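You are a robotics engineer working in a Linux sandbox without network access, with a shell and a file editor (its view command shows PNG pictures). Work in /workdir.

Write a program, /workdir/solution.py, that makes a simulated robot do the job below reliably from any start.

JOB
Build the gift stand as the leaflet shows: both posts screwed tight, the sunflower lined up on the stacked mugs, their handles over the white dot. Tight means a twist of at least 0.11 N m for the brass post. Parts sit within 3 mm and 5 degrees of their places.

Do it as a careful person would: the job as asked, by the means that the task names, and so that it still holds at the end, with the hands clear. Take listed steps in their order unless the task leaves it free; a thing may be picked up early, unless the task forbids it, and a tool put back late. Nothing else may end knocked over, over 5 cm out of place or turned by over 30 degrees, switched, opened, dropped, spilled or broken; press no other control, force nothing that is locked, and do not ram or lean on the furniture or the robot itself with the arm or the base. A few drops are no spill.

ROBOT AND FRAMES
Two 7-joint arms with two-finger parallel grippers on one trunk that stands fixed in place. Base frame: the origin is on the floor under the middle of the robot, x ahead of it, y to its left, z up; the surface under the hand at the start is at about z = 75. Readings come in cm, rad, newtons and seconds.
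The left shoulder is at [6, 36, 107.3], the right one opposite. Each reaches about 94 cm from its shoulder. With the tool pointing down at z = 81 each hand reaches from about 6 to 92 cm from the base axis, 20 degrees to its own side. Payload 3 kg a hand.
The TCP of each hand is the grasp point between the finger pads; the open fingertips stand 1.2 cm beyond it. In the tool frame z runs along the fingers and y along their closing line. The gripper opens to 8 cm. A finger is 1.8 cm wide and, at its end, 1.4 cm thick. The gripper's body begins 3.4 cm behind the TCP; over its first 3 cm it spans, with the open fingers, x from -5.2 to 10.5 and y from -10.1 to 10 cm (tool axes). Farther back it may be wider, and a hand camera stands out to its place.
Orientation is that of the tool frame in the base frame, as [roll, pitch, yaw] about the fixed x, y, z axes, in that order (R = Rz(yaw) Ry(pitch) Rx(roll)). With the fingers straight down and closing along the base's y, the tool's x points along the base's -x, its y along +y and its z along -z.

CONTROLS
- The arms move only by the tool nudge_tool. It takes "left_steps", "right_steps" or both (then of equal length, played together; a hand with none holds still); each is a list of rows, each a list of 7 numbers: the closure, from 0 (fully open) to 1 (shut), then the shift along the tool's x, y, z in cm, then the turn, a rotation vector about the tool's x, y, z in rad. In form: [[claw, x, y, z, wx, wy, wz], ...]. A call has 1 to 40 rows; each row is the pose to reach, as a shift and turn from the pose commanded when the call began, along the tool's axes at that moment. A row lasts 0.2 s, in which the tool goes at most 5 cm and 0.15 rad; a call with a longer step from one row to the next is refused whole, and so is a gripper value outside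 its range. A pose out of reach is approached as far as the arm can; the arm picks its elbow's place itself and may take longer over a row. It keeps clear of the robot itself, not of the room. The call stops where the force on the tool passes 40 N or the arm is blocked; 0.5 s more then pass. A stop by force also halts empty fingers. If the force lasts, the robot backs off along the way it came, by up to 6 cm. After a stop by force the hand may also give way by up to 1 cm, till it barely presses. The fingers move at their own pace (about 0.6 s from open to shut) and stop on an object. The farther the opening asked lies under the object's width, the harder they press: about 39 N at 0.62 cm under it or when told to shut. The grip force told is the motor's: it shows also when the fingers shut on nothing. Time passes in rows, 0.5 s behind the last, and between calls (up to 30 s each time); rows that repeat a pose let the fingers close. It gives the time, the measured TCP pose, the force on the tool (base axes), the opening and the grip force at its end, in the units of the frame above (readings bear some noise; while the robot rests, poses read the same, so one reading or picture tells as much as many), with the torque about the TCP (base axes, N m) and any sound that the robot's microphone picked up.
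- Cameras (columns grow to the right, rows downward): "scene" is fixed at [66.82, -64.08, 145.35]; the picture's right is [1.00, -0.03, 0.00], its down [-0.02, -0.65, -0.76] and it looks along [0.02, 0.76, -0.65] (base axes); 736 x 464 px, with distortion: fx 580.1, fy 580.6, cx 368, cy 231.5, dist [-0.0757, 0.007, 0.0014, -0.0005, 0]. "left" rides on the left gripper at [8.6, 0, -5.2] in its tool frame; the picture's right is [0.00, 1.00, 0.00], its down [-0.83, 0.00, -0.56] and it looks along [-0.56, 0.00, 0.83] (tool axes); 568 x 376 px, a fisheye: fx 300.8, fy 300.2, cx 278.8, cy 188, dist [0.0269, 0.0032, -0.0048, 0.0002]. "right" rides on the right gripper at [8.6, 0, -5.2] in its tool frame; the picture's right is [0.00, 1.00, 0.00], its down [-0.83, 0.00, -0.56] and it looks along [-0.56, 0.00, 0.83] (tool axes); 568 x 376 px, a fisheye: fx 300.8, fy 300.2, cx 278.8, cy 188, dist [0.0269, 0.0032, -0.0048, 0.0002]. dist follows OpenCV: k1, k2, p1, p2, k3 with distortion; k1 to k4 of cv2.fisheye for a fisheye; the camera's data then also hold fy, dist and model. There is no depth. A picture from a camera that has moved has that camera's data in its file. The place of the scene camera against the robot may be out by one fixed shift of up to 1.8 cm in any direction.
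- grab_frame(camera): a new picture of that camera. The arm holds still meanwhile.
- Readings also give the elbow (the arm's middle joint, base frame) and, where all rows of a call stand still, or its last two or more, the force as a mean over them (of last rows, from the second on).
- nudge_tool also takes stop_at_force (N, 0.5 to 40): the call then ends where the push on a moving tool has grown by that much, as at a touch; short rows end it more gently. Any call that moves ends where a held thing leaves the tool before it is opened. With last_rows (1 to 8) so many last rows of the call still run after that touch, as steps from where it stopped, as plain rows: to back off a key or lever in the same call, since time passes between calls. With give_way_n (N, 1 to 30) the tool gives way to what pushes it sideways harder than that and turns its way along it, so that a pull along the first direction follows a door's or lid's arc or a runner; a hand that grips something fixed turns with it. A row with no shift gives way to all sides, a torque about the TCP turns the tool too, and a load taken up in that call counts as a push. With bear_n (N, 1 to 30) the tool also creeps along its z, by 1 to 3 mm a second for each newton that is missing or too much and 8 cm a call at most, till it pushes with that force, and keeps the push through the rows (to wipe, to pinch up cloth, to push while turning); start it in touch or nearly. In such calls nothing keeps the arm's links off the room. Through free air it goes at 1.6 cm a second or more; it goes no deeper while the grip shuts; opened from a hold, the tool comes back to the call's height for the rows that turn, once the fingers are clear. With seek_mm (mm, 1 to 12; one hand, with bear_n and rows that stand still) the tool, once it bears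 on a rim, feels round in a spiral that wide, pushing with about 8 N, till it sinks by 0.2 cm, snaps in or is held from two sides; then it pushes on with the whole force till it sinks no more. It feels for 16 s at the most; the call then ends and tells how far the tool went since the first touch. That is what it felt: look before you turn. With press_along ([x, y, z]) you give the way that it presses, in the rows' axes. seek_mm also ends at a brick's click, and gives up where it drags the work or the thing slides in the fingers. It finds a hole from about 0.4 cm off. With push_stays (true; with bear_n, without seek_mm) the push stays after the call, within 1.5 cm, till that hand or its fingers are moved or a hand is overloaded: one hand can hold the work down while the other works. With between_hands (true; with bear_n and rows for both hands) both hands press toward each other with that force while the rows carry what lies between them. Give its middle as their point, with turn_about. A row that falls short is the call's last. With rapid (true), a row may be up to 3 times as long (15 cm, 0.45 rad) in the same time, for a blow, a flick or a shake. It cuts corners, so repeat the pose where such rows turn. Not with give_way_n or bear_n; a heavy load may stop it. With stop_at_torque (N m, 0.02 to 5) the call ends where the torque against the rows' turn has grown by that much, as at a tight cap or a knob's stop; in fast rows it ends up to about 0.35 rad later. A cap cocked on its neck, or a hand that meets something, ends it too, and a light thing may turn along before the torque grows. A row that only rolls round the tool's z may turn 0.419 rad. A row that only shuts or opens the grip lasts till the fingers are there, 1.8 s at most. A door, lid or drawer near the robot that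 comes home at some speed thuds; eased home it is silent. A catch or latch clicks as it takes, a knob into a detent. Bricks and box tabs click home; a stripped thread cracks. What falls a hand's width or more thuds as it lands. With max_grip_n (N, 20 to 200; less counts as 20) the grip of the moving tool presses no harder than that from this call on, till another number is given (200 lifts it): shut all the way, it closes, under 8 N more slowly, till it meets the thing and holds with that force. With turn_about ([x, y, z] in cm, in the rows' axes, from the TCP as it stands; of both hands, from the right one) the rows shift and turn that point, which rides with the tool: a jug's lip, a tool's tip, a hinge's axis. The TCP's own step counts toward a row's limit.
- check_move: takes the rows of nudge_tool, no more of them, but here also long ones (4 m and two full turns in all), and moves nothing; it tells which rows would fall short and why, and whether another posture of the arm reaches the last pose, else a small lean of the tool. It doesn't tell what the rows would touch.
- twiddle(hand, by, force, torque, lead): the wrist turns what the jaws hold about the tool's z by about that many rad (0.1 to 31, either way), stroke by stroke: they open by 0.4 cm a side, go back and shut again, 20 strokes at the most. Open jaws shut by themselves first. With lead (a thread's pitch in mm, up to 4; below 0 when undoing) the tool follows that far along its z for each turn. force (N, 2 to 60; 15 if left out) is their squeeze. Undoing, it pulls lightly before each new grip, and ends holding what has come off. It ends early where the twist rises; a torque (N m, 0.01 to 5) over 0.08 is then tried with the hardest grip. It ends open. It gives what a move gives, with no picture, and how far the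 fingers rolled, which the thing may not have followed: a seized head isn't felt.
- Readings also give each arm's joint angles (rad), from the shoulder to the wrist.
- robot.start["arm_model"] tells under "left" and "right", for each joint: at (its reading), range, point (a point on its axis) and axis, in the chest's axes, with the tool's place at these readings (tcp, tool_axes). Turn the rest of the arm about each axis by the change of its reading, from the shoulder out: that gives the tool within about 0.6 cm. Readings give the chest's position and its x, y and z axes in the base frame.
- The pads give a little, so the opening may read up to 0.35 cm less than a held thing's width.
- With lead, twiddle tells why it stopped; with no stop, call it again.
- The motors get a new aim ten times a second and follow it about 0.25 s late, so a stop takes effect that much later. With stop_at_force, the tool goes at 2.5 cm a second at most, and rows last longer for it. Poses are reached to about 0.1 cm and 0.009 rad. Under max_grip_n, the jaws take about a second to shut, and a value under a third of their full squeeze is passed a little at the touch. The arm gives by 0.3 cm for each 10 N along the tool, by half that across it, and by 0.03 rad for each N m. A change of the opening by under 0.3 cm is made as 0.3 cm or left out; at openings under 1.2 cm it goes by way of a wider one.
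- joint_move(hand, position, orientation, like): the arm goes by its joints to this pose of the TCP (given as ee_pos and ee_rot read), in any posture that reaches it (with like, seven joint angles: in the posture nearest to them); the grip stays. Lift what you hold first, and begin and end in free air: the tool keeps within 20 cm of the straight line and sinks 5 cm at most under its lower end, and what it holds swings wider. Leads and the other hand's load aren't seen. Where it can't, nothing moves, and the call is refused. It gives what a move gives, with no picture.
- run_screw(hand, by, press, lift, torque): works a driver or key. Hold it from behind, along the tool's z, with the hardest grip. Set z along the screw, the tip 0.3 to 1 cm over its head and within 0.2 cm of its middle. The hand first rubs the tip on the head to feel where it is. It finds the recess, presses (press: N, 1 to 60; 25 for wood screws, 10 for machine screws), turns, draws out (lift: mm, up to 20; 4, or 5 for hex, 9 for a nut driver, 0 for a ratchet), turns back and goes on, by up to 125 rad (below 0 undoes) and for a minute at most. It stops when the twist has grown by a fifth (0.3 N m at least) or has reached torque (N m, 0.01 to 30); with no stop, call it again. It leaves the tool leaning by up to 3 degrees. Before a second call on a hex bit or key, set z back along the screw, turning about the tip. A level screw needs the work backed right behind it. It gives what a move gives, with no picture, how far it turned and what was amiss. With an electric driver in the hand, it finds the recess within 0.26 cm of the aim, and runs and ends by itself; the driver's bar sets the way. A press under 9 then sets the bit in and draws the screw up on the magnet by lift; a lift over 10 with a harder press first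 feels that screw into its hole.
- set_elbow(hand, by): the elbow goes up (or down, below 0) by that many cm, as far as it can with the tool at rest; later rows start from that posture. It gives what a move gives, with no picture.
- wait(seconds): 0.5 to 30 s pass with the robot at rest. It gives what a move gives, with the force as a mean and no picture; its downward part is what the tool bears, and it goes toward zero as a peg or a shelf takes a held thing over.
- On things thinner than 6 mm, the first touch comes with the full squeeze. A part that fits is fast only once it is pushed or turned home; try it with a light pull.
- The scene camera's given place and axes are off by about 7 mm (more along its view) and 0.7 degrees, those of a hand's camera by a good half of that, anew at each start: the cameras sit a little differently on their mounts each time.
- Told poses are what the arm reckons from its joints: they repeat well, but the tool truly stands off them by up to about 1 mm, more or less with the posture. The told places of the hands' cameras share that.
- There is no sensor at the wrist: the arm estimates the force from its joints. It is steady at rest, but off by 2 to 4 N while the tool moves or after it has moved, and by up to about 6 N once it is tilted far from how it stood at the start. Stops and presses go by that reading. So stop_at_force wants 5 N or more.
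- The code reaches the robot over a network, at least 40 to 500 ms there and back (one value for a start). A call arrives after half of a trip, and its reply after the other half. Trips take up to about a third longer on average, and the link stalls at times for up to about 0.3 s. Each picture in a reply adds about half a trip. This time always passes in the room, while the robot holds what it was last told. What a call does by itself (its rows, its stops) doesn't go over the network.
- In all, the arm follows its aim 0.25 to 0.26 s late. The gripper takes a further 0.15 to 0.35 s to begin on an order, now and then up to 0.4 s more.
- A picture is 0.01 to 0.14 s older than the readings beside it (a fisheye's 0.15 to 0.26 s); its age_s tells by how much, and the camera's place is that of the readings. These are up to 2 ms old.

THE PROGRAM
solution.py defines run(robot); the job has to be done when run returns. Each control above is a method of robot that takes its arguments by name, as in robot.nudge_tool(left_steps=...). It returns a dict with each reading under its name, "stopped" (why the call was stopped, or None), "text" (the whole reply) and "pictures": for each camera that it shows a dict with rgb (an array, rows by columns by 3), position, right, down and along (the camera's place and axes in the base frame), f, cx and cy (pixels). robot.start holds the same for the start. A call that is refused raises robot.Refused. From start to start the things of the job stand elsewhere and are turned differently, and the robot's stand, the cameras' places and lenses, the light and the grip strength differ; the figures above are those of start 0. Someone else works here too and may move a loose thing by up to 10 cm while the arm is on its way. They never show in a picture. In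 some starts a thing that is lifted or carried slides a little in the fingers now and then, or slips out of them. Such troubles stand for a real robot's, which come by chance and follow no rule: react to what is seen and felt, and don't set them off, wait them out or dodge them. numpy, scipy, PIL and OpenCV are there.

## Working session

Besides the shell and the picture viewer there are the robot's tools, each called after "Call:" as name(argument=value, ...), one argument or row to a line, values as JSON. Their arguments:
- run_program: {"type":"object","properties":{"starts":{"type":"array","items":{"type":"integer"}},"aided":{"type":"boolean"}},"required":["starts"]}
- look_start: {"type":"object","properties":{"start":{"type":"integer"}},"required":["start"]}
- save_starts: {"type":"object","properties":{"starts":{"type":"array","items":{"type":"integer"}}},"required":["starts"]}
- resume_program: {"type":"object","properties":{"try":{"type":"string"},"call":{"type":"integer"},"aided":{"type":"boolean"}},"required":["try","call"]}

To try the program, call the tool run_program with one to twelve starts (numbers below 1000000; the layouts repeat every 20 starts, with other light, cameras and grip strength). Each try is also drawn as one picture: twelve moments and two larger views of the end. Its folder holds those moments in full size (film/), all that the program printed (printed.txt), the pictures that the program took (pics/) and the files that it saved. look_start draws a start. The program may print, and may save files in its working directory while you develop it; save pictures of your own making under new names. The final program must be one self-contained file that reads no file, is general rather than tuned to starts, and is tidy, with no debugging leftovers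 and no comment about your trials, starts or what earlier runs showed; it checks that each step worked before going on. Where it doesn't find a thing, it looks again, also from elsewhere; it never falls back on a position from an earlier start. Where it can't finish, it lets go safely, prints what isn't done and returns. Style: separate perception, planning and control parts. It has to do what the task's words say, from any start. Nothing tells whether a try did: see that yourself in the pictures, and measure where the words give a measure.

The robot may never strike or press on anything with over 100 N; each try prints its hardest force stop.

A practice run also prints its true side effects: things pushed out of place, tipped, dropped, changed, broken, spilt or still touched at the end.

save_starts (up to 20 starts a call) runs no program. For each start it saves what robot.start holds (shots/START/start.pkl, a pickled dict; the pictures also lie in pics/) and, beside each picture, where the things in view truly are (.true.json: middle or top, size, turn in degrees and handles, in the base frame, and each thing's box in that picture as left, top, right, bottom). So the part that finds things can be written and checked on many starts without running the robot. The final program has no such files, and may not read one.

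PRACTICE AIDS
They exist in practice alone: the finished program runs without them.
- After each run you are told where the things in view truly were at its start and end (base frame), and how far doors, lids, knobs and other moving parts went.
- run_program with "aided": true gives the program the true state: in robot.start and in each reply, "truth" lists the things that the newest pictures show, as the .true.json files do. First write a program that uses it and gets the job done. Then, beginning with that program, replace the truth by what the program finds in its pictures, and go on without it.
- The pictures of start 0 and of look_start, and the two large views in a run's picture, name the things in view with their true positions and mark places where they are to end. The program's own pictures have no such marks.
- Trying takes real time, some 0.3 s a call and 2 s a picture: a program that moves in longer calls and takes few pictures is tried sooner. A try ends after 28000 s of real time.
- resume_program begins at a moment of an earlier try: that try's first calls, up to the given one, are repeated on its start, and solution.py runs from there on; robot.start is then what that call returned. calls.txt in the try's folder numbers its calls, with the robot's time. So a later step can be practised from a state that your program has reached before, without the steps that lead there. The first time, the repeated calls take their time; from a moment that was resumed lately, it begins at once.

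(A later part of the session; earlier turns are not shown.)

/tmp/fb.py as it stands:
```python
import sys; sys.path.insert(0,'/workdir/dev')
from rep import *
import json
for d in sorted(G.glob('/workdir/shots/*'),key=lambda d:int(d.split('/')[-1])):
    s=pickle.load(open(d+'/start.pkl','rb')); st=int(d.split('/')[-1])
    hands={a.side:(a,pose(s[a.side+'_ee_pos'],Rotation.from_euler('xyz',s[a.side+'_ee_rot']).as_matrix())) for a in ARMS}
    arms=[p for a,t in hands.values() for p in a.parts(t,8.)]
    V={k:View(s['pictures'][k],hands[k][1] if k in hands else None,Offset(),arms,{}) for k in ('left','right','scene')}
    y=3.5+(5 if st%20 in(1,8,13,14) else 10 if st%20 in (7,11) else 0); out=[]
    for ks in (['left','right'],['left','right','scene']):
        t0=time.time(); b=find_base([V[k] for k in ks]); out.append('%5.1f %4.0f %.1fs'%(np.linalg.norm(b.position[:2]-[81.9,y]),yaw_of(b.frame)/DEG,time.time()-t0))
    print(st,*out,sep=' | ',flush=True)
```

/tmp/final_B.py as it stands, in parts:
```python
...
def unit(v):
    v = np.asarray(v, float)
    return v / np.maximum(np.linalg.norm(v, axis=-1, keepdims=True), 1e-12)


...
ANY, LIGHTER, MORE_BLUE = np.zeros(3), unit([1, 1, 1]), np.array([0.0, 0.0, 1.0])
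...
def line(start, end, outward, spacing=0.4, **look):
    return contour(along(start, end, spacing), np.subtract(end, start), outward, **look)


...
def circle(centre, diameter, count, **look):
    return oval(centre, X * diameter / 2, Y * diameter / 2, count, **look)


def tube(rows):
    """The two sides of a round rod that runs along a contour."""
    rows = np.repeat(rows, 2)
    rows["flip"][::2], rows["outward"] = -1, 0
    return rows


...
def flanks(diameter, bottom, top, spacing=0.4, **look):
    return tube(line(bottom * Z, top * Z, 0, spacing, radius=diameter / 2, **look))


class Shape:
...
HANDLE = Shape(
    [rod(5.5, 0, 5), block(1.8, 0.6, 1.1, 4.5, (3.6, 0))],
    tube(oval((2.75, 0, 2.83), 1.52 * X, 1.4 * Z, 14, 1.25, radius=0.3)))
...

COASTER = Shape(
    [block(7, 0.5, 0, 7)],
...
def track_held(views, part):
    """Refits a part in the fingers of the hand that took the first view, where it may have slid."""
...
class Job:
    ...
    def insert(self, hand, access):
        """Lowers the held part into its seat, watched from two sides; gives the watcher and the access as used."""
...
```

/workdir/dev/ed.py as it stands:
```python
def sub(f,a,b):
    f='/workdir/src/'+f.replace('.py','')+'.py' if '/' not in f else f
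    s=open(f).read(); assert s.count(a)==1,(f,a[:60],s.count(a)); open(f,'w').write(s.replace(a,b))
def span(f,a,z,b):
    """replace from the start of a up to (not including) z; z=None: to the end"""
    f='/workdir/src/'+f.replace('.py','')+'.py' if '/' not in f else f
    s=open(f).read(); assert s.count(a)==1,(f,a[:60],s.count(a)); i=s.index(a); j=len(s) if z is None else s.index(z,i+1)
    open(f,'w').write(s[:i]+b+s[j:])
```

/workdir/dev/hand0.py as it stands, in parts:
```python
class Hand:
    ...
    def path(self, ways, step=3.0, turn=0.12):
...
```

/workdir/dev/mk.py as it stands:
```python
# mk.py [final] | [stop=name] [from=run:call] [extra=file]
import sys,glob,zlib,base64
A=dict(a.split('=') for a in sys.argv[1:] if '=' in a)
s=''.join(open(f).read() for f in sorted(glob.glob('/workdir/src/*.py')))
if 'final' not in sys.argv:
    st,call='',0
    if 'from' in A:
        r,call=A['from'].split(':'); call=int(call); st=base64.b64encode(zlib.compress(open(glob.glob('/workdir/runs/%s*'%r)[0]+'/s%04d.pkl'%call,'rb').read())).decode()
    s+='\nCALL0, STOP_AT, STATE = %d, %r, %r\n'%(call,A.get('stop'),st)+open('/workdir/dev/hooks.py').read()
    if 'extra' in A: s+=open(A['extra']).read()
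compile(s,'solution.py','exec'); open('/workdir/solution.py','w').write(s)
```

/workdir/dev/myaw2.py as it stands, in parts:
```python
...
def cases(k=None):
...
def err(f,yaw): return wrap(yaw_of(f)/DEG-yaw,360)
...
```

```bash
cd /workdir; cat > dev/myaw6.py <<'E'
from myaw2 import *
out=[]
for it,V,mug,W in cases(int(sys.argv[1])):
    if it[2]!='held' or V[0].tool is None or it[0][:3]=='033': continue
    e0=err(mug.frame,it[4]); s=track_held(V,mug); out.append((e0,err(mug.frame,it[4]),s))
    if abs(out[-1][1])>2.5 or s<0.45: print(it[:4],np.round(out[-1],2))
o=np.abs(out); print(len(o),np.percentile(o,[0,50,90,100],axis=0).round(2).T)
E
(./py dev/myaw6.py 0 & ./py dev/myaw6.py 1; wait); ./py dev/mk.py final; awk 'length>120' solution.py | wc -l; ./py -c "import solution"; diff <(cat /tmp/final_B.py) solution.py; cp solution.py /tmp/final_C.py
```

```text
('037_start121', [396, 398], 'held', 'blue mug') [-3.69 -3.75  0.82]
53 [[0.   0.35 3.61 4.45]
 [0.03 0.53 1.27 3.75]
 [0.59 0.78 0.86 0.89]]
('037_start135', [532, 534], 'held', 'blue mug') [-4.21 -3.9   0.81]
('034_start114', [408, 410], 'held', 'teal mug') [0.29 3.24 0.65]
53 [[0.02 0.44 4.2  9.9 ]
 [0.02 0.47 1.31 3.9 ]
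 [0.63 0.78 0.84 0.89]]
0
360a361,364
> WHITE_SIDE = Shape(
>     HANDLE.solids,
>     HANDLE.outline,
>     *(line((2.66, y, 0.6), (2.66, y, 4.5), unit([-0.2, y, 0]), face=unit([2.66, y, 0])) for y in (0.72, -0.72)))
364d367
<     HANDLE.outline,
366c369
<     *(line((2.66, y, 0.6), (2.66, y, 4.5), unit([-0.2, y, 0]), face=unit([2.66, y, 0])) for y in (0.72, -0.72)))
---
>     WHITE_SIDE.outline)
752a756
> CLEAR_HANDLE = 12
814a819,838
> def whiteness(views, thing):
>     """At how many points of its outline a thing is whiter than what lies beside it, less those at which it isn't."""
>     count = 0.0
>     for view in views:
>         traced = trace(view, thing)
>         if len(traced.points):
>             inner, outer = view.sample(traced.pixels + np.multiply.outer((-1, 1), traced.normals)).min(-1)
>             count += np.tanh((inner - outer) / 0.1).sum()
>     return count
> 
> 
> def align_handle(views, mug):
>     """Turns a mug a little to where its white handle and the stripe behind that show, if they do so clearly."""
>     frames = spins(mug.frame, 0.3, 0.012, mug.frame[:3, 2])
>     count, frame = best_first([(whiteness(views, Thing(mug.name, WHITE_SIDE, at)), at) for at in frames])[0]
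>     if count > CLEAR_HANDLE:
>         mug.frame = frame
>     return count > CLEAR_HANDLE
> 
> 
941c965
<              MUG: ([0.1 * X, 0.1 * Y, 0.2 * Z], (0.02, 0.02, 0.1)),
---
>              MUG: ([0.1 * X, 0.1 * Y], (0.02, 0.02, 0.005)),
945a970,972
> # A mug stands level, or else tilts by more than this, as when its foot is caught on a rim.
> LEAST_PERCH = 4.2 * DEG
> 
984a1012,1023
> def track_mug(views, mug, yaw):
>     """Levels a mug that isn't perched, and turns it as its handle shows or, if the views can't tell, to a yaw."""
>     if tilt_of(mug.frame) < LEAST_PERCH:
>         mug.frame = upright(apply(mug.frame, 4 * Z) - 4 * Z, yaw)
>         refitted(views, mug, on_level(mug.frame, 0.2, 0.005), (3, 2, 2))
>     if not align_handle(views, mug):
>         other, side = mug.at(mug.frame), Thing(mug.name, WHITE_SIDE, mug.frame)
>         find_handle(views, other, 0.3)
>         if align_handle(views, other) or whiteness(views, side) + 4 < 0.15 * len(hits(views, side)):
>             mug.frame = other.frame
> 
> 
991,993c1030,1036
<     if part.shape is MUG and gap(start, part.frame)[0] > 0.4:
<         find_handle(views, part)
<     return max(settle(views, part), 1.3 * support(metal, part))
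---
>     settled(views, part)
>     if part.shape is MUG:
>         if gap(start, part.frame)[0] > 0.4:
>             find_handle(views, part)
>             start = part.frame
>         track_mug(views, part, yaw_of(start))
>     return max(support(views, part), 1.3 * support(metal, part))
1007c1050,1053
<     return contest(views, part, [rival(part.frame, 0.08, 0.01), *rivals])
---
>     contest(views, part, [rival(part.frame, 0.08, 0.01), *rivals])
>     if part.shape is MUG:
>         align_handle(views, part)
>     return belief(views, part)
1012c1058
<     turns, looseness = SEAT_PLAY[part.shape]
---
>     (turns, looseness), yaw = SEAT_PLAY[part.shape], yaw_of(part.frame)
1017c1063
<         find_handle(views, part, 0.5)
---
>         track_mug(views, part, yaw)
2051c2097
< PLACE_SLACK, TURN_SLACK, ROUGHLY = 0.3, 4.3 * DEG, 2.5
---
> PLACE_SLACK, TURN_SLACK, MUG_TURN_SLACK, ROUGHLY = 0.3, 4.3 * DEG, 3.7 * DEG, 2.5
2059c2105,2106
<     return np.linalg.norm(part.centre - place.centre) > slack * PLACE_SLACK or angle > slack * TURN_SLACK
---
>     most = MUG_TURN_SLACK if part.shape is MUG else TURN_SLACK
>     return np.linalg.norm(part.centre - place.centre) > slack * PLACE_SLACK or angle > slack * most
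```

```bash
cd /workdir; cat > /tmp/p5.py <<'E'
import sys; sys.path.insert(0,'/workdir/dev')
from ed import *
span('c_kit','WHITE_SIDE = Shape(','COASTER = Shape(','''STRIPE = [line((2.66, y, 0.6), (2.66, y, 4.5), unit([-0.2, y, 0]), face=unit([2.66, y, 0])) for y in (0.72, -0.72)]
WHITE_SIDE = Shape(HANDLE.solids, HANDLE.outline, *STRIPE)
MUG = Shape(
    HANDLE.solids,
    tube(circle((0, 0, 5), 5.09, 36, radius=0.22, contrast=LIGHTER)),
    HANDLE.outline,
    flanks(5.5, 0.6, 4.5),
    *STRIPE)

''')
E
./py /tmp/p5.py; ./py dev/mk.py final; awk 'length>120' solution.py | wc -l; cp solution.py /tmp/final_C.py; cp /tmp/final_B.py /tmp/fb.py; PYTHONPATH=/tmp ./py -c "
import solution as s, fb, numpy as np
print((s.MUG.outline==fb.MUG.outline).all(), len(s.WHITE_SIDE.outline))"; ./py dev/mrep.py 038_start151 3:482:484 3:527:529; rm -rf /tmp/src_bak_10; cp -r src /tmp/src_bak_10
```

```text
0
['013_left', '018_left', '023_left', '028_left', '035_right', '040_right', '045_right', '050_right']
[81.86 13.45 76.84] -0.09364842719390692
3:482:484 0.67 -1.4 ['gree 0.49 n59 w26 yaw 1.4 tilt 0.0', 'teal 0.46 n59 w24 yaw -0.1 tilt 0.0', 'blue 0.57 n58 w30 yaw -1.0 tilt 0.0']
3:527:529 0.72 -1.4 ['gree 0.68 n48 w37 yaw -0.7 tilt 4.2', 'teal 0.66 n39 w26 yaw -4.1 tilt 4.3', 'blue 0.79 n53 w34 yaw -8.9 tilt 0.0']
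Traceback (most recent call last):
  File "<string>", line 2, in <module>
    import solution as s, fb, numpy as np
  File "/workdir/solution.py", line 12, in <module>
    import cv2
ModuleNotFoundError: No module named 'cv2'
```

```bash
cd /workdir; ./py -c "
import sys; sys.path.append('/tmp')
import solution as s, fb, numpy as np
print((s.MUG.outline==fb.MUG.outline).all(), len(s.WHITE_SIDE.outline))"; grep -c "dev hooks\|pickle\|truth" solution.py; rm -rf __pycache__
```

```text
True 48
0
```

Call:
run_program(
  starts=[162,164,166,167,168,169,171,172,174,175,176,180],
)

```text
start 162: the program ran to its end; ended at 1419 s after 718 calls; force stops 0; side effects: none; picture: runs/039_start162/film.png
truly, at the start (base frame, cm): green stacking mug middle [75.4, 25.5, 77.5], turned -100.0 degrees; teal stacking mug middle [65.2, 9.0, 77.5], turned -95.0 degrees; blue stacking mug middle [90.5, 22.8, 77.5], turned 82.0 degrees; orange stacking mug middle [62.8, 21.1, 77.5], turned -32.0 degrees; bamboo bar middle [71.5, 3.5, 76.8], turned -90.0 degrees; sunflower coaster middle [63.2, 0.9, 78.9], turned 90.0 degrees; mocha spoon middle [64.9, -17.0, 80.6], turned -90.0 degrees; sunflower coaster middle [63.2, -2.4, 78.9], turned 90.0 degrees; mocha spoon middle [68.2, -17.0, 80.6], turned -90.0 degrees; sunflower coaster middle [63.2, -5.7, 78.9], turned 90.0 degrees; mocha spoon middle [71.5, -17.0, 80.6], turned -90.0 degrees; sunflower coaster middle [63.2, -8.9, 78.9], turned -90.0 degrees; mocha spoon middle [74.8, -17.0, 80.6], turned -90.0 degrees; brass post middle [81.8, -17.0, 85.7], turned -90.0 degrees; brass post middle [88.6, -17.0, 85.7], turned -90.0 degrees; cream tape roll middle [64.2, -30.7, 75.9], turned -90.0 degrees
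truly, at the end (base frame, cm): green stacking mug middle [80.9, 2.7, 79.0], turned -89.0 degrees; teal stacking mug middle [80.9, 2.8, 83.5], turned -90.0 degrees; blue stacking mug middle [80.9, 2.8, 88.0], turned -92.0 degrees; orange stacking mug middle [80.9, 2.7, 92.5], turned -90.0 degrees; bamboo bar middle [85.9, 3.6, 96.6], turned -90.0 degrees; sunflower coaster middle [80.7, -7.2, 79.3], turned 90.0 degrees; mocha spoon middle [85.9, 14.3, 95.2], turned -90.0 degrees; sunflower coaster middle [80.7, 14.4, 79.3], turned -90.0 degrees; mocha spoon middle [85.8, -7.1, 95.2], turned -90.0 degrees; sunflower coaster middle [80.6, 11.0, 79.3], turned 90.0 degrees; mocha spoon middle [85.9, -4.4, 95.2], turned -90.0 degrees; sunflower coaster middle [80.7, -4.2, 79.3], turned 90.0 degrees; mocha spoon middle [85.9, 11.6, 95.2], turned -90.0 degrees; brass post middle [85.8, 8.6, 87.3], turned -135.0 degrees; brass post middle [85.9, -1.4, 87.3], turned -59.0 degrees; tape spool middle [61.7, -41.0, 77.1], turned -90.0 degrees
The gift stand is built.

start 164: the program ran to its end; ended at 1752 s after 796 calls; force stops 0; side effects: none; picture: runs/039_start164/film.png
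truly, at the start (base frame, cm): green stacking mug middle [79.5, 23.6, 77.5], turned -42.0 degrees; teal stacking mug middle [62.7, 9.6, 77.5], turned 107.0 degrees; blue stacking mug middle [89.1, 24.5, 77.5], turned 83.0 degrees; orange stacking mug middle [61.4, 24.9, 77.5], turned -72.0 degrees; bamboo bar middle [71.5, 3.5, 76.8], turned -90.0 degrees; sunflower coaster middle [63.2, 0.9, 78.9], turned 90.0 degrees; mocha spoon middle [64.9, -17.0, 80.6], turned -90.0 degrees; sunflower coaster middle [63.2, -2.4, 78.9], turned 90.0 degrees; mocha spoon middle [68.2, -17.0, 80.6], turned -90.0 degrees; sunflower coaster middle [63.2, -5.7, 78.9], turned 90.0 degrees; mocha spoon middle [71.5, -17.0, 80.6], turned -90.0 degrees; sunflower coaster middle [63.2, -8.9, 78.9], turned -90.0 degrees; mocha spoon middle [74.8, -17.0, 80.6], turned -90.0 degrees; brass post middle [81.8, -17.0, 85.7], turned -90.0 degrees; brass post middle [88.6, -17.0, 85.7], turned -90.0 degrees; cream tape roll middle [64.2, -30.7, 75.9], turned -90.0 degrees
truly, at the end (base frame, cm): green stacking mug middle [81.2, 2.9, 79.0], turned -89.0 degrees; teal stacking mug middle [81.1, 2.8, 83.5], turned -89.0 degrees; blue stacking mug middle [81.1, 2.9, 88.0], turned -88.0 degrees; orange stacking mug middle [81.1, 2.9, 92.5], turned -89.0 degrees; bamboo bar middle [86.1, 3.8, 96.6], turned -89.0 degrees; sunflower coaster middle [81.2, -7.1, 79.3], turned 92.0 degrees; mocha spoon middle [85.9, 14.6, 95.2], turned -89.0 degrees; sunflower coaster middle [80.7, 11.5, 79.3], turned -88.0 degrees; mocha spoon middle [86.3, -6.9, 95.2], turned -89.0 degrees; sunflower coaster middle [80.5, 14.4, 79.3], turned -89.0 degrees; mocha spoon middle [86.2, -4.1, 95.2], turned -89.0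 degrees; sunflower coaster middle [81.1, -4.1, 79.3], turned 92.0 degrees; mocha spoon middle [86.0, 11.9, 95.2], turned -89.0 degrees; brass post middle [85.9, 8.8, 87.3], turned -133.0 degrees; brass post middle [86.2, -1.2, 87.3], turned -73.0 degrees; tape spool middle [61.7, -41.0, 77.1], turned -90.0 degrees
Setback: the teal mug slipped out of the fingers.
The gift stand is built.

start 166: the program ran to its end; ended at 1639 s after 749 calls; force stops 0; side effects: none; picture: runs/039_start166/film.png
truly, at the start (base frame, cm): green stacking mug middle [71.8, 23.8, 77.5], turned -54.0 degrees; teal stacking mug middle [62.0, 9.1, 77.5], turned 123.0 degrees; blue stacking mug middle [93.3, 16.6, 77.5], turned 86.0 degrees; orange stacking mug middle [59.8, 22.1, 77.5], turned 44.0 degrees; bamboo bar middle [71.5, 3.2, 76.8], turned -89.0 degrees; sunflower coaster middle [63.2, 0.9, 78.9], turned 90.0 degrees; mocha spoon middle [64.9, -17.0, 80.6], turned -90.0 degrees; sunflower coaster middle [63.2, -2.4, 78.9], turned 90.0 degrees; mocha spoon middle [68.2, -17.0, 80.6], turned -90.0 degrees; sunflower coaster middle [63.2, -5.7, 78.9], turned 90.0 degrees; mocha spoon middle [71.5, -17.0, 80.6], turned -90.0 degrees; sunflower coaster middle [63.2, -9.0, 78.9], turned 90.0 degrees; mocha spoon middle [74.8, -17.0, 80.6], turned -90.0 degrees; brass post middle [81.8, -17.0, 85.7], turned -90.0 degrees; brass post middle [88.6, -17.0, 85.7], turned -90.0 degrees; cream tape roll middle [64.2, -30.7, 75.9], turned -90.0 degrees
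truly, at the end (base frame, cm): green stacking mug middle [80.9, 2.8, 79.0], turned -90.0 degrees; teal stacking mug middle [81.0, 2.8, 83.5], turned -90.0 degrees; blue stacking mug middle [81.0, 2.8, 88.0], turned -88.0 degrees; orange stacking mug middle [81.0, 2.9, 92.5], turned -88.0 degrees; bamboo bar middle [85.9, 3.7, 96.6], turned -89.0 degrees; sunflower coaster middle [80.9, -7.1, 79.3], turned 91.0 degrees; mocha spoon middle [85.8, 14.5, 95.2], turned -89.0 degrees; sunflower coaster middle [80.5, 14.4, 79.3], turned -89.0 degrees; mocha spoon middle [86.1, -7.0, 95.2], turned -89.0 degrees; sunflower coaster middle [80.5, 11.4, 79.3], turned -89.0 degrees; mocha spoon middle [86.0, -4.4, 95.2], turned -89.0 degrees; sunflower coaster middle [80.8, -4.2, 79.3], turned 91.0 degrees; mocha spoon middle [85.8, 11.7, 95.2], turned -89.0 degrees; brass post middle [85.8, 8.8, 87.3], turned -138.0 degrees; brass post middle [86.0, -1.2, 87.3], turned -59.0 degrees; tape spool middle [61.7, -41.0, 77.1], turned -90.0 degrees
The gift stand is built.

start 167: the program ran to its end; ended at 1851 s after 849 calls; force stops 0; side effects: none; picture: runs/039_start167/film.png
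truly, at the start (base frame, cm): green stacking mug middle [82.2, 33.3, 77.5], turned 89.0 degrees; teal stacking mug middle [62.9, 22.2, 77.5], turned -122.0 degrees; blue stacking mug middle [91.7, 33.7, 77.5], turned 157.0 degrees; orange stacking mug middle [67.2, 33.5, 77.5], turned -161.0 degrees; bamboo bar middle [71.5, 15.5, 76.8], turned -91.0 degrees; sunflower coaster middle [63.2, 10.9, 78.9], turned 90.0 degrees; mocha spoon middle [64.9, -7.0, 80.6], turned -90.0 degrees; sunflower coaster middle [63.2, 7.6, 78.9], turned 90.0 degrees; mocha spoon middle [68.2, -7.0, 80.6], turned -90.0 degrees; sunflower coaster middle [63.2, 4.3, 78.9], turned 90.0 degrees; mocha spoon middle [71.5, -7.0, 80.6], turned -90.0 degrees; sunflower coaster middle [63.2, 1.0, 78.9], turned 90.0 degrees; mocha spoon middle [74.8, -7.0, 80.6], turned -90.0 degrees; brass post middle [81.8, -7.0, 85.7], turned -90.0 degrees; brass post middle [88.6, -7.0, 85.7], turned -90.0 degrees; cream tape roll middle [64.2, -20.7, 75.9], turned -90.0 degrees
truly, at the end (base frame, cm): green stacking mug middle [80.8, 12.7, 79.0], turned -89.0 degrees; teal stacking mug middle [80.8, 12.8, 83.5], turned -88.0 degrees; blue stacking mug middle [80.8, 12.8, 88.0], turned -90.0 degrees; orange stacking mug middle [80.8, 12.8, 92.5], turned -89.0 degrees; bamboo bar middle [85.8, 13.7, 96.6], turned -89.0 degrees; sunflower coaster middle [80.5, 21.3, 79.3], turned -89.0 degrees; mocha spoon middle [85.8, 3.1, 95.2], turned -89.0 degrees; sunflower coaster middle [81.5, 6.2, 80.0], turned -14.0 degrees; mocha spoon middle [68.2, -7.0, 80.6], turned -90.0 degrees; sunflower coaster middle [80.4, 24.3, 79.3], turned -89.0 degrees; mocha spoon middle [85.7, 21.8, 95.2], turned -89.0 degrees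; sunflower coaster middle [80.7, 2.8, 79.3], turned 91.0 degrees; mocha spoon middle [85.7, 24.6, 95.2], turned -89.0 degrees; brass post middle [85.7, 18.6, 87.3], turned -47.0 degrees; brass post middle [85.8, 8.6, 87.3], turned -44.0 degrees; tape spool middle [61.7, -38.0, 77.1], turned -90.0 degrees
Setback: no grasp brings the spoon 2 to its place.
Setback: no grasp brings the spoon 2 to its place.
Setback: no grasp brings the spoon 2 to its place.
Stopped: no grasp brings the spoon 2 to its place.
Not done: spoon 2.

start 168: the program ran to its end; ended at 1277 s after 648 calls; force stops 0; side effects: none; picture: runs/039_start168/film.png
truly, at the start (base frame, cm): green stacking mug middle [77.3, 30.6, 77.5], turned -71.0 degrees; teal stacking mug middle [61.4, 15.7, 77.5], turned -121.0 degrees; blue stacking mug middle [93.6, 24.5, 77.5], turned -96.0 degrees; orange stacking mug middle [63.2, 27.1, 77.5], turned -152.0 degrees; bamboo bar middle [71.1, 8.3, 76.8], turned -86.0 degrees; sunflower coaster middle [63.2, 5.9, 78.9], turned 90.0 degrees; mocha spoon middle [64.9, -12.0, 80.6], turned -90.0 degrees; sunflower coaster middle [63.2, 2.6, 78.9], turned 90.0 degrees; mocha spoon middle [68.2, -12.0, 80.6], turned -90.0 degrees; sunflower coaster middle [63.2, -0.7, 78.9], turned 90.0 degrees; mocha spoon middle [71.5, -12.0, 80.6], turned -90.0 degrees; sunflower coaster middle [63.2, -4.0, 78.9], turned 90.0 degrees; mocha spoon middle [74.8, -12.0, 80.6], turned -90.0 degrees; brass post middle [81.8, -12.0, 85.7], turned -90.0 degrees; brass post middle [88.6, -12.0, 85.7], turned -90.0 degrees; cream tape roll middle [64.2, -25.7, 75.9], turned -90.0 degrees
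truly, at the end (base frame, cm): green stacking mug middle [80.6, 7.7, 79.0], turned -91.0 degrees; teal stacking mug middle [80.6, 7.7, 83.5], turned -90.0 degrees; blue stacking mug middle [80.6, 7.6, 88.0], turned -90.0 degrees; orange stacking mug middle [80.6, 7.7, 92.5], turned -90.0 degrees; bamboo bar middle [85.6, 8.5, 96.6], turned -91.0 degrees; sunflower coaster middle [80.4, 1.1, 79.3], turned -90.0 degrees; mocha spoon middle [85.6, 0.5, 95.2], turned -91.0 degrees; sunflower coaster middle [80.3, -2.2, 79.3], turned 90.0 degrees; mocha spoon middle [85.8, 16.5, 95.2], turned -90.0 degrees; sunflower coaster middle [80.5, 19.3, 79.3], turned -90.0 degrees; mocha spoon middle [85.4, -2.2, 95.2], turned -90.0 degrees; sunflower coaster middle [80.4, 16.3, 79.3], turned -90.0 degrees; mocha spoon middle [85.8, 19.2, 95.2], turned -90.0 degrees; brass post middle [85.6, 13.5, 87.3], turned -29.0 degrees; brass post middle [85.6, 3.5, 87.3], turned -46.0 degrees; tape spool middle [61.7, -43.0, 77.1], turned -90.0 degrees
The gift stand is built.

start 169: the program ran to its end; ended at 1483 s after 724 calls; force stops 0; side effects: none; picture: runs/039_start169/film.png
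truly, at the start (base frame, cm): green stacking mug middle [76.6, 22.9, 77.5], turned 171.0 degrees; teal stacking mug middle [63.7, 14.8, 77.5], turned 0.0 degrees; blue stacking mug middle [93.3, 24.3, 77.5], turned -154.0 degrees; orange stacking mug middle [65.5, 24.2, 77.5], turned 24.0 degrees; bamboo bar middle [71.5, 3.5, 76.8], turned -90.0 degrees; sunflower coaster middle [63.2, 0.9, 78.9], turned 90.0 degrees; mocha spoon middle [64.9, -17.0, 80.6], turned -90.0 degrees; sunflower coaster middle [63.2, -2.4, 78.9], turned 90.0 degrees; mocha spoon middle [68.2, -17.0, 80.6], turned -90.0 degrees; sunflower coaster middle [63.2, -5.6, 78.9], turned -90.0 degrees; mocha spoon middle [71.5, -17.0, 80.6], turned -90.0 degrees; sunflower coaster middle [63.2, -8.9, 78.9], turned -90.0 degrees; mocha spoon middle [74.8, -17.0, 80.6], turned -90.0 degrees; brass post middle [81.8, -17.0, 85.7], turned -90.0 degrees; brass post middle [88.6, -17.0, 85.7], turned -90.0 degrees; cream tape roll middle [64.2, -30.7, 75.9], turned -90.0 degrees
truly, at the end (base frame, cm): green stacking mug middle [80.8, 2.8, 79.0], turned -90.0 degrees; teal stacking mug middle [80.8, 2.8, 83.5], turned -90.0 degrees; blue stacking mug middle [80.8, 2.8, 88.0], turned -94.0 degrees; orange stacking mug middle [80.8, 2.8, 92.5], turned -91.0 degrees; bamboo bar middle [85.8, 3.6, 96.6], turned -90.0 degrees; sunflower coaster middle [80.5, -7.2, 79.3], turned 90.0 degrees; mocha spoon middle [85.8, 14.4, 95.2], turned -90.0 degrees; sunflower coaster middle [80.5, 14.3, 79.3], turned -90.0 degrees; mocha spoon middle [85.8, -7.1, 95.2], turned -90.0 degrees; sunflower coaster middle [80.5, 11.3, 79.3], turned -90.0 degrees; mocha spoon middle [85.7, -4.3, 95.2], turned -90.0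 degrees; sunflower coaster middle [80.5, -4.2, 79.3], turned 90.0 degrees; mocha spoon middle [85.8, 11.6, 95.2], turned -91.0 degrees; brass post middle [85.7, 8.6, 87.3], turned -138.0 degrees; brass post middle [85.8, -1.4, 87.3], turned -60.0 degrees; tape spool middle [61.7, -41.0, 77.1], turned -90.0 degrees
The gift stand is built.

start 171: the program ran to its end; ended at 2105 s after 1055 calls; force stops 0; side effects: none; picture: runs/039_start171/film.png
truly, at the start (base frame, cm): green stacking mug middle [77.7, 34.4, 77.5], turned -50.0 degrees; teal stacking mug middle [64.2, 21.9, 77.5], turned 115.0 degrees; blue stacking mug middle [93.6, 34.7, 77.5], turned -178.0 degrees; orange stacking mug middle [64.5, 32.9, 77.5], turned -58.0 degrees; bamboo bar middle [71.6, 13.2, 76.8], turned -93.0 degrees; sunflower coaster middle [63.2, 10.9, 78.9], turned 90.0 degrees; mocha spoon middle [64.9, -7.0, 80.6], turned -90.0 degrees; sunflower coaster middle [63.2, 7.6, 78.9], turned 90.0 degrees; mocha spoon middle [68.2, -7.0, 80.6], turned -90.0 degrees; sunflower coaster middle [63.2, 4.3, 78.9], turned 90.0 degrees; mocha spoon middle [71.5, -7.0, 80.6], turned -90.0 degrees; sunflower coaster middle [63.2, 1.0, 78.9], turned 90.0 degrees; mocha spoon middle [74.8, -7.0, 80.6], turned -90.0 degrees; brass post middle [81.8, -7.0, 85.7], turned -90.0 degrees; brass post middle [88.6, -7.0, 85.7], turned -90.0 degrees; cream tape roll middle [64.2, -20.7, 75.9], turned -90.0 degrees
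truly, at the end (base frame, cm): green stacking mug middle [80.8, 12.8, 79.0], turned -89.0 degrees; teal stacking mug middle [80.7, 12.8, 83.5], turned -90.0 degrees; blue stacking mug middle [80.7, 12.8, 88.0], turned -91.0 degrees; orange stacking mug middle [80.8, 12.8, 92.5], turned -90.0 degrees; bamboo bar middle [85.7, 13.5, 96.6], turned 89.0 degrees; sunflower coaster middle [80.4, 6.2, 79.3], turned -90.0 degrees; mocha spoon middle [85.9, 24.2, 95.2], turned -91.0 degrees; sunflower coaster middle [80.6, 24.4, 79.3], turned -90.0 degrees; mocha spoon middle [85.6, 2.8, 95.2], turned -90.0 degrees; sunflower coaster middle [80.6, 21.3, 79.3], turned -91.0 degrees; mocha spoon middle [85.6, 5.5, 95.2], turned -90.0 degrees; sunflower coaster middle [80.4, 3.2, 79.3], turned -90.0 degrees; mocha spoon middle [85.9, 21.5, 95.2], turned -91.0 degrees; brass post middle [85.7, 18.5, 87.3], turned -49.0 degrees; brass post middle [85.6, 8.5, 87.3], turned -46.0 degrees; tape spool middle [61.7, -38.0, 77.1], turned -90.0 degrees
Setback: the teal mug had to be set down.
Setback: the teal mug is not where it was.
Setback: the coaster 2 slipped out of the fingers.
Setback: the spoon 1 slipped out of the fingers.
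The gift stand is built.

start 172: the program ran to its end; ended at 1627 s after 788 calls; force stops 0; side effects: none; picture: runs/039_start172/film.png
truly, at the start (base frame, cm): green stacking mug middle [72.0, 26.8, 77.5], turned -92.0 degrees; teal stacking mug middle [64.8, 16.9, 77.5], turned -84.0 degrees; blue stacking mug middle [85.3, 23.8, 77.5], turned -166.0 degrees; orange stacking mug middle [63.9, 26.9, 77.5], turned -83.0 degrees; bamboo bar middle [71.7, 1.9, 76.8], turned -88.0 degrees; sunflower coaster middle [63.2, 0.9, 78.9], turned 90.0 degrees; mocha spoon middle [64.9, -17.0, 80.6], turned -90.0 degrees; sunflower coaster middle [63.2, -2.4, 78.9], turned 90.0 degrees; mocha spoon middle [68.2, -17.0, 80.6], turned -90.0 degrees; sunflower coaster middle [63.2, -5.7, 78.9], turned 90.0 degrees; mocha spoon middle [71.5, -17.0, 80.6], turned -90.0 degrees; sunflower coaster middle [63.2, -9.0, 78.9], turned 90.0 degrees; mocha spoon middle [74.8, -17.0, 80.6], turned -90.0 degrees; brass post middle [81.8, -17.0, 85.7], turned -90.0 degrees; brass post middle [88.6, -17.0, 85.7], turned -90.0 degrees; cream tape roll middle [64.2, -30.7, 75.9], turned -90.0 degrees
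truly, at the end (base frame, cm): green stacking mug middle [80.9, 2.8, 79.0], turned -88.0 degrees; teal stacking mug middle [80.9, 2.8, 83.5], turned -90.0 degrees; blue stacking mug middle [81.0, 2.8, 88.0], turned -87.0 degrees; orange stacking mug middle [81.0, 2.9, 92.5], turned -89.0 degrees; bamboo bar middle [85.9, 3.7, 96.6], turned 91.0 degrees; sunflower coaster middle [80.9, -7.1, 79.3], turned 91.0 degrees; mocha spoon middle [85.8, 14.4, 95.2], turned -89.0 degrees; sunflower coaster middle [80.4, 14.4, 79.3], turned -89.0 degrees; mocha spoon middle [86.1, -7.1, 95.2], turned -89.0 degrees; sunflower coaster middle [80.5, 11.4, 79.3], turned -89.0 degrees; mocha spoon middle [86.1, -4.3, 95.2], turned -89.0 degrees; sunflower coaster middle [80.9, -4.1, 79.3], turned 91.0 degrees; mocha spoon middle [85.8, 11.8, 95.2], turned -89.0 degrees; brass post middle [85.8, 8.8, 87.3], turned -147.0 degrees; brass post middle [86.0, -1.2, 87.3], turned -58.0 degrees; tape spool middle [61.7, -41.0, 77.1], turned -90.0 degrees
The gift stand is built.

start 174: the program ran to its end; ended at 1520 s after 781 calls; force stops 0; side effects: none; picture: runs/039_start174/film.png
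truly, at the start (base frame, cm): green stacking mug middle [81.4, 29.3, 77.5], turned 99.0 degrees; teal stacking mug middle [60.8, 13.7, 77.5], turned -9.0 degrees; blue stacking mug middle [93.4, 27.8, 77.5], turned 40.0 degrees; orange stacking mug middle [70.1, 29.5, 77.5], turned -33.0 degrees; bamboo bar middle [71.5, 8.5, 76.8], turned -90.0 degrees; sunflower coaster middle [63.2, 5.9, 78.9], turned 90.0 degrees; mocha spoon middle [64.9, -12.0, 80.6], turned -90.0 degrees; sunflower coaster middle [63.2, 2.6, 78.9], turned 90.0 degrees; mocha spoon middle [68.2, -12.0, 80.6], turned -90.0 degrees; sunflower coaster middle [63.2, -0.7, 78.9], turned 90.0 degrees; mocha spoon middle [71.5, -12.0, 80.6], turned -90.0 degrees; sunflower coaster middle [63.2, -3.9, 78.9], turned -90.0 degrees; mocha spoon middle [74.8, -12.0, 80.6], turned -90.0 degrees; brass post middle [81.8, -12.0, 85.7], turned -90.0 degrees; brass post middle [88.6, -12.0, 85.7], turned -90.0 degrees; cream tape roll middle [64.2, -25.7, 75.9], turned -90.0 degrees
truly, at the end (base frame, cm): green stacking mug middle [80.8, 7.8, 79.0], turned -90.0 degrees; teal stacking mug middle [80.8, 7.7, 83.5], turned -90.0 degrees; blue stacking mug middle [80.8, 7.8, 88.0], turned -90.0 degrees; orange stacking mug middle [80.9, 7.8, 92.5], turned -90.0 degrees; bamboo bar middle [85.8, 8.6, 96.6], turned -90.0 degrees; sunflower coaster middle [80.6, 1.2, 79.3], turned -90.0 degrees; mocha spoon middle [85.7, 0.6, 95.2], turned -90.0 degrees; sunflower coaster middle [80.6, -2.1, 79.3], turned 90.0 degrees; mocha spoon middle [85.9, 19.4, 95.2], turned -90.0 degrees; sunflower coaster middle [80.5, 19.4, 79.3], turned -90.0 degrees; mocha spoon middle [85.7, -2.1, 95.2], turned -90.0 degrees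; sunflower coaster middle [80.5, 16.4, 79.3], turned -90.0 degrees; mocha spoon middle [85.9, 16.6, 95.2], turned -90.0 degrees; brass post middle [85.8, 13.6, 87.3], turned -30.0 degrees; brass post middle [85.8, 3.6, 87.3], turned -45.0 degrees; tape spool middle [61.7, -43.0, 77.1], turned -90.0 degrees
The gift stand is built.

start 175: the program ran to its end; ended at 1810 s after 880 calls; force stops 0; side effects: none; picture: runs/039_start175/film.png
truly, at the start (base frame, cm): green stacking mug middle [77.7, 23.4, 77.5], turned -47.0 degrees; teal stacking mug middle [65.0, 13.2, 77.5], turned -41.0 degrees; blue stacking mug middle [92.2, 23.7, 77.5], turned 157.0 degrees; orange stacking mug middle [60.5, 27.8, 77.5], turned 60.0 degrees; bamboo bar middle [70.1, -12.1, 75.6], turned 1.0 degrees; sunflower coaster middle [63.2, 0.9, 78.9], turned 90.0 degrees; mocha spoon middle [64.9, -17.0, 80.6], turned -90.0 degrees; sunflower coaster middle [63.2, -2.4, 78.9], turned 90.0 degrees; mocha spoon middle [68.2, -17.0, 80.6], turned -90.0 degrees; sunflower coaster middle [63.2, -5.7, 78.9], turned 90.0 degrees; mocha spoon middle [71.5, -17.0, 80.6], turned -90.0 degrees; sunflower coaster middle [63.2, -9.0, 78.9], turned 90.0 degrees; mocha spoon middle [74.8, -17.0, 80.6], turned -90.0 degrees; brass post middle [81.8, -17.0, 85.7], turned -90.0 degrees; brass post middle [88.6, -17.0, 85.7], turned -90.0 degrees; cream tape roll middle [64.2, -30.7, 75.9], turned -90.0 degrees
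truly, at the end (base frame, cm): green stacking mug middle [80.9, 2.8, 79.0], turned -89.0 degrees; teal stacking mug middle [81.0, 2.8, 83.5], turned -90.0 degrees; blue stacking mug middle [81.0, 2.8, 88.0], turned -90.0 degrees; orange stacking mug middle [81.0, 2.8, 92.5], turned -90.0 degrees; bamboo bar middle [85.9, 3.6, 96.6], turned -90.0 degrees; sunflower coaster middle [80.9, -7.2, 79.3], turned 91.0 degrees; mocha spoon middle [85.9, 14.2, 95.2], turned -89.0 degrees; sunflower coaster middle [80.6, 11.4, 79.3], turned -89.0 degrees; mocha spoon middle [85.9, -7.1, 95.2], turned -89.0 degrees; sunflower coaster middle [80.6, 14.2, 79.3], turned 180.0 degrees; mocha spoon middle [86.0, -4.3, 95.2], turned -89.0 degrees; sunflower coaster middle [80.9, -4.2, 79.3], turned 91.0 degrees; mocha spoon middle [85.9, 11.5, 95.2], turned -89.0 degrees; brass post middle [85.9, 8.7, 87.3], turned -133.0 degrees; brass post middle [86.0, -1.3, 87.3], turned -59.0 degrees; tape spool middle [61.7, -41.0, 77.1], turned -90.0 degrees
Setback: the coaster 2 slipped out of the fingers.
Setback: the coaster 2 was not found.
Setback: the coaster 2 is not where it was.
The gift stand is built.

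start 176: the program ran to its end; ended at 1924 s after 841 calls; force stops 0; side effects: none; picture: runs/039_start176/film.png
truly, at the start (base frame, cm): green stacking mug middle [75.0, 23.3, 77.5], turned -52.0 degrees; teal stacking mug middle [60.8, 11.0, 77.5], turned 28.0 degrees; blue stacking mug middle [94.5, 20.3, 77.5], turned 88.0 degrees; orange stacking mug middle [70.9, 13.6, 77.5], turned -9.0 degrees; bamboo bar middle [77.9, -22.6, 75.6], turned 172.0 degrees; sunflower coaster middle [63.2, 0.9, 78.9], turned 90.0 degrees; mocha spoon middle [64.9, -17.0, 80.6], turned -90.0 degrees; sunflower coaster middle [63.2, -2.4, 78.9], turned 90.0 degrees; mocha spoon middle [68.2, -17.0, 80.6], turned -90.0 degrees; sunflower coaster middle [63.2, -5.7, 78.9], turned 90.0 degrees; mocha spoon middle [71.5, -17.0, 80.6], turned -90.0 degrees; sunflower coaster middle [63.2, -9.0, 78.9], turned 90.0 degrees; mocha spoon middle [74.8, -17.0, 80.6], turned -90.0 degrees; brass post middle [81.8, -17.0, 85.7], turned -90.0 degrees; brass post middle [88.6, -17.0, 85.7], turned -90.0 degrees; cream tape roll middle [64.2, -30.7, 75.9], turned -90.0 degrees
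truly, at the end (base frame, cm): green stacking mug middle [80.8, 2.7, 79.0], turned -90.0 degrees; teal stacking mug middle [80.9, 2.8, 83.5], turned -89.0 degrees; blue stacking mug middle [80.8, 2.7, 88.0], turned -89.0 degrees; orange stacking mug middle [80.9, 2.7, 92.5], turned -89.0 degrees; bamboo bar middle [85.8, 3.7, 96.6], turned -90.0 degrees; sunflower coaster middle [80.8, -7.2, 79.3], turned 91.0 degrees; mocha spoon middle [85.8, 14.4, 95.2], turned -90.0 degrees; sunflower coaster middle [80.5, 11.4, 79.3], turned -89.0 degrees; mocha spoon middle [86.0, -7.1, 95.2], turned -90.0 degrees; sunflower coaster middle [80.5, 14.2, 79.3], turned 180.0 degrees; mocha spoon middle [85.9, -4.3, 95.2], turned -90.0 degrees; sunflower coaster middle [80.8, -4.2, 79.3], turned 91.0 degrees; mocha spoon middle [85.7, 11.7, 95.2], turned -90.0 degrees; brass post middle [85.8, 8.7, 87.3], turned -138.0 degrees; brass post middle [85.9, -1.3, 87.3], turned -60.0 degrees; tape spool middle [61.7, -41.0, 77.1], turned -90.0 degrees
Setback: the orange mug slipped out of the fingers.
The gift stand is built.

start 180: the program ran to its end; ended at 1526 s after 705 calls; force stops 0; side effects: none; picture: runs/039_start180/film.png
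truly, at the start (base frame, cm): green stacking mug middle [78.1, 27.3, 77.5], turned 169.0 degrees; teal stacking mug middle [65.2, 9.7, 77.5], turned -80.0 degrees; blue stacking mug middle [89.7, 26.5, 77.5], turned 25.0 degrees; orange stacking mug middle [67.3, 23.1, 77.5], turned -113.0 degrees; bamboo bar middle [71.5, 3.5, 76.8], turned -90.0 degrees; sunflower coaster middle [63.2, 0.9, 78.9], turned 90.0 degrees; mocha spoon middle [64.9, -17.0, 80.6], turned -90.0 degrees; sunflower coaster middle [63.2, -2.4, 78.9], turned 90.0 degrees; mocha spoon middle [68.2, -17.0, 80.6], turned -90.0 degrees; sunflower coaster middle [63.2, -5.7, 78.9], turned 90.0 degrees; mocha spoon middle [71.5, -17.0, 80.6], turned -90.0 degrees; sunflower coaster middle [63.2, -8.9, 78.9], turned -90.0 degrees; mocha spoon middle [74.8, -17.0, 80.6], turned -90.0 degrees; brass post middle [81.8, -17.0, 85.7], turned -90.0 degrees; brass post middle [88.6, -17.0, 85.7], turned -90.0 degrees; cream tape roll middle [64.2, -30.7, 75.9], turned -90.0 degrees
truly, at the end (base frame, cm): green stacking mug middle [80.7, 2.7, 79.0], turned -90.0 degrees; teal stacking mug middle [80.8, 2.7, 83.5], turned -90.0 degrees; blue stacking mug middle [80.7, 2.7, 88.0], turned -90.0 degrees; orange stacking mug middle [80.7, 2.7, 92.5], turned -91.0 degrees; bamboo bar middle [85.8, 3.5, 96.6], turned -91.0 degrees; sunflower coaster middle [80.5, -7.2, 79.3], turned 90.0 degrees; mocha spoon middle [85.9, 14.2, 95.2], turned -91.0 degrees; sunflower coaster middle [80.6, 14.3, 79.3], turned -90.0 degrees; mocha spoon middle [85.6, -7.3, 95.2], turned -90.0 degrees; sunflower coaster middle [80.6, 11.3, 79.3], turned -90.0 degrees; mocha spoon middle [85.6, -4.5, 95.2], turned -91.0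 degrees; sunflower coaster middle [80.5, -4.2, 79.3], turned 90.0 degrees; mocha spoon middle [85.9, 11.6, 95.2], turned -90.0 degrees; brass post middle [85.8, 8.5, 87.3], turned -137.0 degrees; brass post middle [85.7, -1.5, 87.3], turned -60.0 degrees; tape spool middle [61.7, -41.0, 77.1], turned -90.0 degrees
The gift stand is built.
```

```bash
cd /workdir; cmp solution.py runs/039_start167/solution.py && echo same; ls runs/039_start167/pics/*.png | xargs -n1 basename | tail -75 | tr '\n' ' '; for s in 175 176 169 171; do echo; ls runs/039_start$s/pics/*.png | xargs -n1 basename | tail -45 | tr '\n' ' '; done
```

```text
same
520_left.png 527_right.png 529_left.png 535_right.png 537_left.png 544_right.png 546_left.png 554_right.png 564_right.png 566_left.png 574_right.png 576_left.png 584_right.png 590_right.png 591_scene.png 599_right.png 600_scene.png 605_right.png 611_right.png 612_scene.png 620_right.png 621_scene.png 626_right.png 636_right.png 638_left.png 645_right.png 647_left.png 653_left.png 665_left.png 667_right.png 674_left.png 676_right.png 683_left.png 694_left.png 696_right.png 703_left.png 705_right.png 713_left.png 723_left.png 725_right.png 731_left.png 734_right.png 741_left.png 751_left.png 753_right.png 759_left.png 761_right.png 768_left.png 779_left.png 781_right.png 787_left.png 789_right.png 796_left.png 806_left.png 808_right.png 814_left.png 817_right.png 825_left.png 829_left.png 833_left.png 837_left.png 843_right.png 847_right.png 851_right.png 855_right.png 858_scene.png 866_left.png 870_left.png 874_left.png 878_left.png 885_right.png 889_right.png 893_right.png 897_right.png 906_scene.png 
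688_left.png 692_left.png 696_left.png 703_right.png 708_right.png 712_right.png 716_right.png 724_scene.png 728_left.png 739_left.png 741_right.png 749_left.png 751_right.png 758_left.png 768_left.png 770_right.png 777_left.png 779_right.png 791_left.png 792_scene.png 797_left.png 809_left.png 811_right.png 817_left.png 819_right.png 826_right.png 838_right.png 840_left.png 846_right.png 848_left.png 855_right.png 865_right.png 867_left.png 873_right.png 875_left.png 884_left.png 895_left.png 897_right.png 903_left.png 905_right.png 913_left.png 923_left.png 925_right.png 932_left.png 934_right.png 
634_left.png 641_right.png 643_left.png 649_left.png 660_left.png 662_right.png 670_left.png 672_right.png 679_left.png 689_left.png 691_right.png 698_left.png 700_right.png 708_right.png 721_right.png 723_left.png 729_right.png 731_left.png 738_left.png 758_left.png 760_right.png 768_left.png 770_right.png 776_left.png 778_right.png 786_right.png 802_right.png 804_left.png 810_right.png 812_left.png 819_right.png 830_right.png 832_left.png 838_right.png 840_left.png 848_left.png 859_left.png 861_right.png 868_left.png 870_right.png 878_left.png 888_left.png 890_right.png 896_left.png 898_right.png 
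515_right.png 523_left.png 533_left.png 535_right.png 543_left.png 545_right.png 553_left.png 555_right.png 562_left.png 572_left.png 574_right.png 582_left.png 584_right.png 590_right.png 601_right.png 603_left.png 611_right.png 614_left.png 622_left.png 633_left.png 635_right.png 641_left.png 643_right.png 656_right.png 672_right.png 674_left.png 681_right.png 683_left.png 690_right.png 700_right.png 702_left.png 708_right.png 710_left.png 719_left.png 730_left.png 732_right.png 738_left.png 740_right.png 748_left.png 759_left.png 761_right.png 766_left.png 768_right.png 774_left.png 776_right.png 
748_left.png 760_left.png 771_left.png 773_right.png 783_left.png 787_left.png 791_left.png 796_left.png 802_right.png 806_right.png 810_right.png 814_right.png 817_scene.png 821_left.png 829_left.png 830_scene.png 837_left.png 839_right.png 853_right.png 855_left.png 861_right.png 863_left.png 869_left.png 881_left.png 883_right.png 890_left.png 892_right.png 899_left.png 909_left.png 911_right.png 918_left.png 920_right.png 928_left.png 939_left.png 941_right.png 947_left.png 949_right.png 956_left.png 966_left.png 968_right.png 975_left.png 977_right.png 984_left.png 994_left.png 996_right.png 
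```

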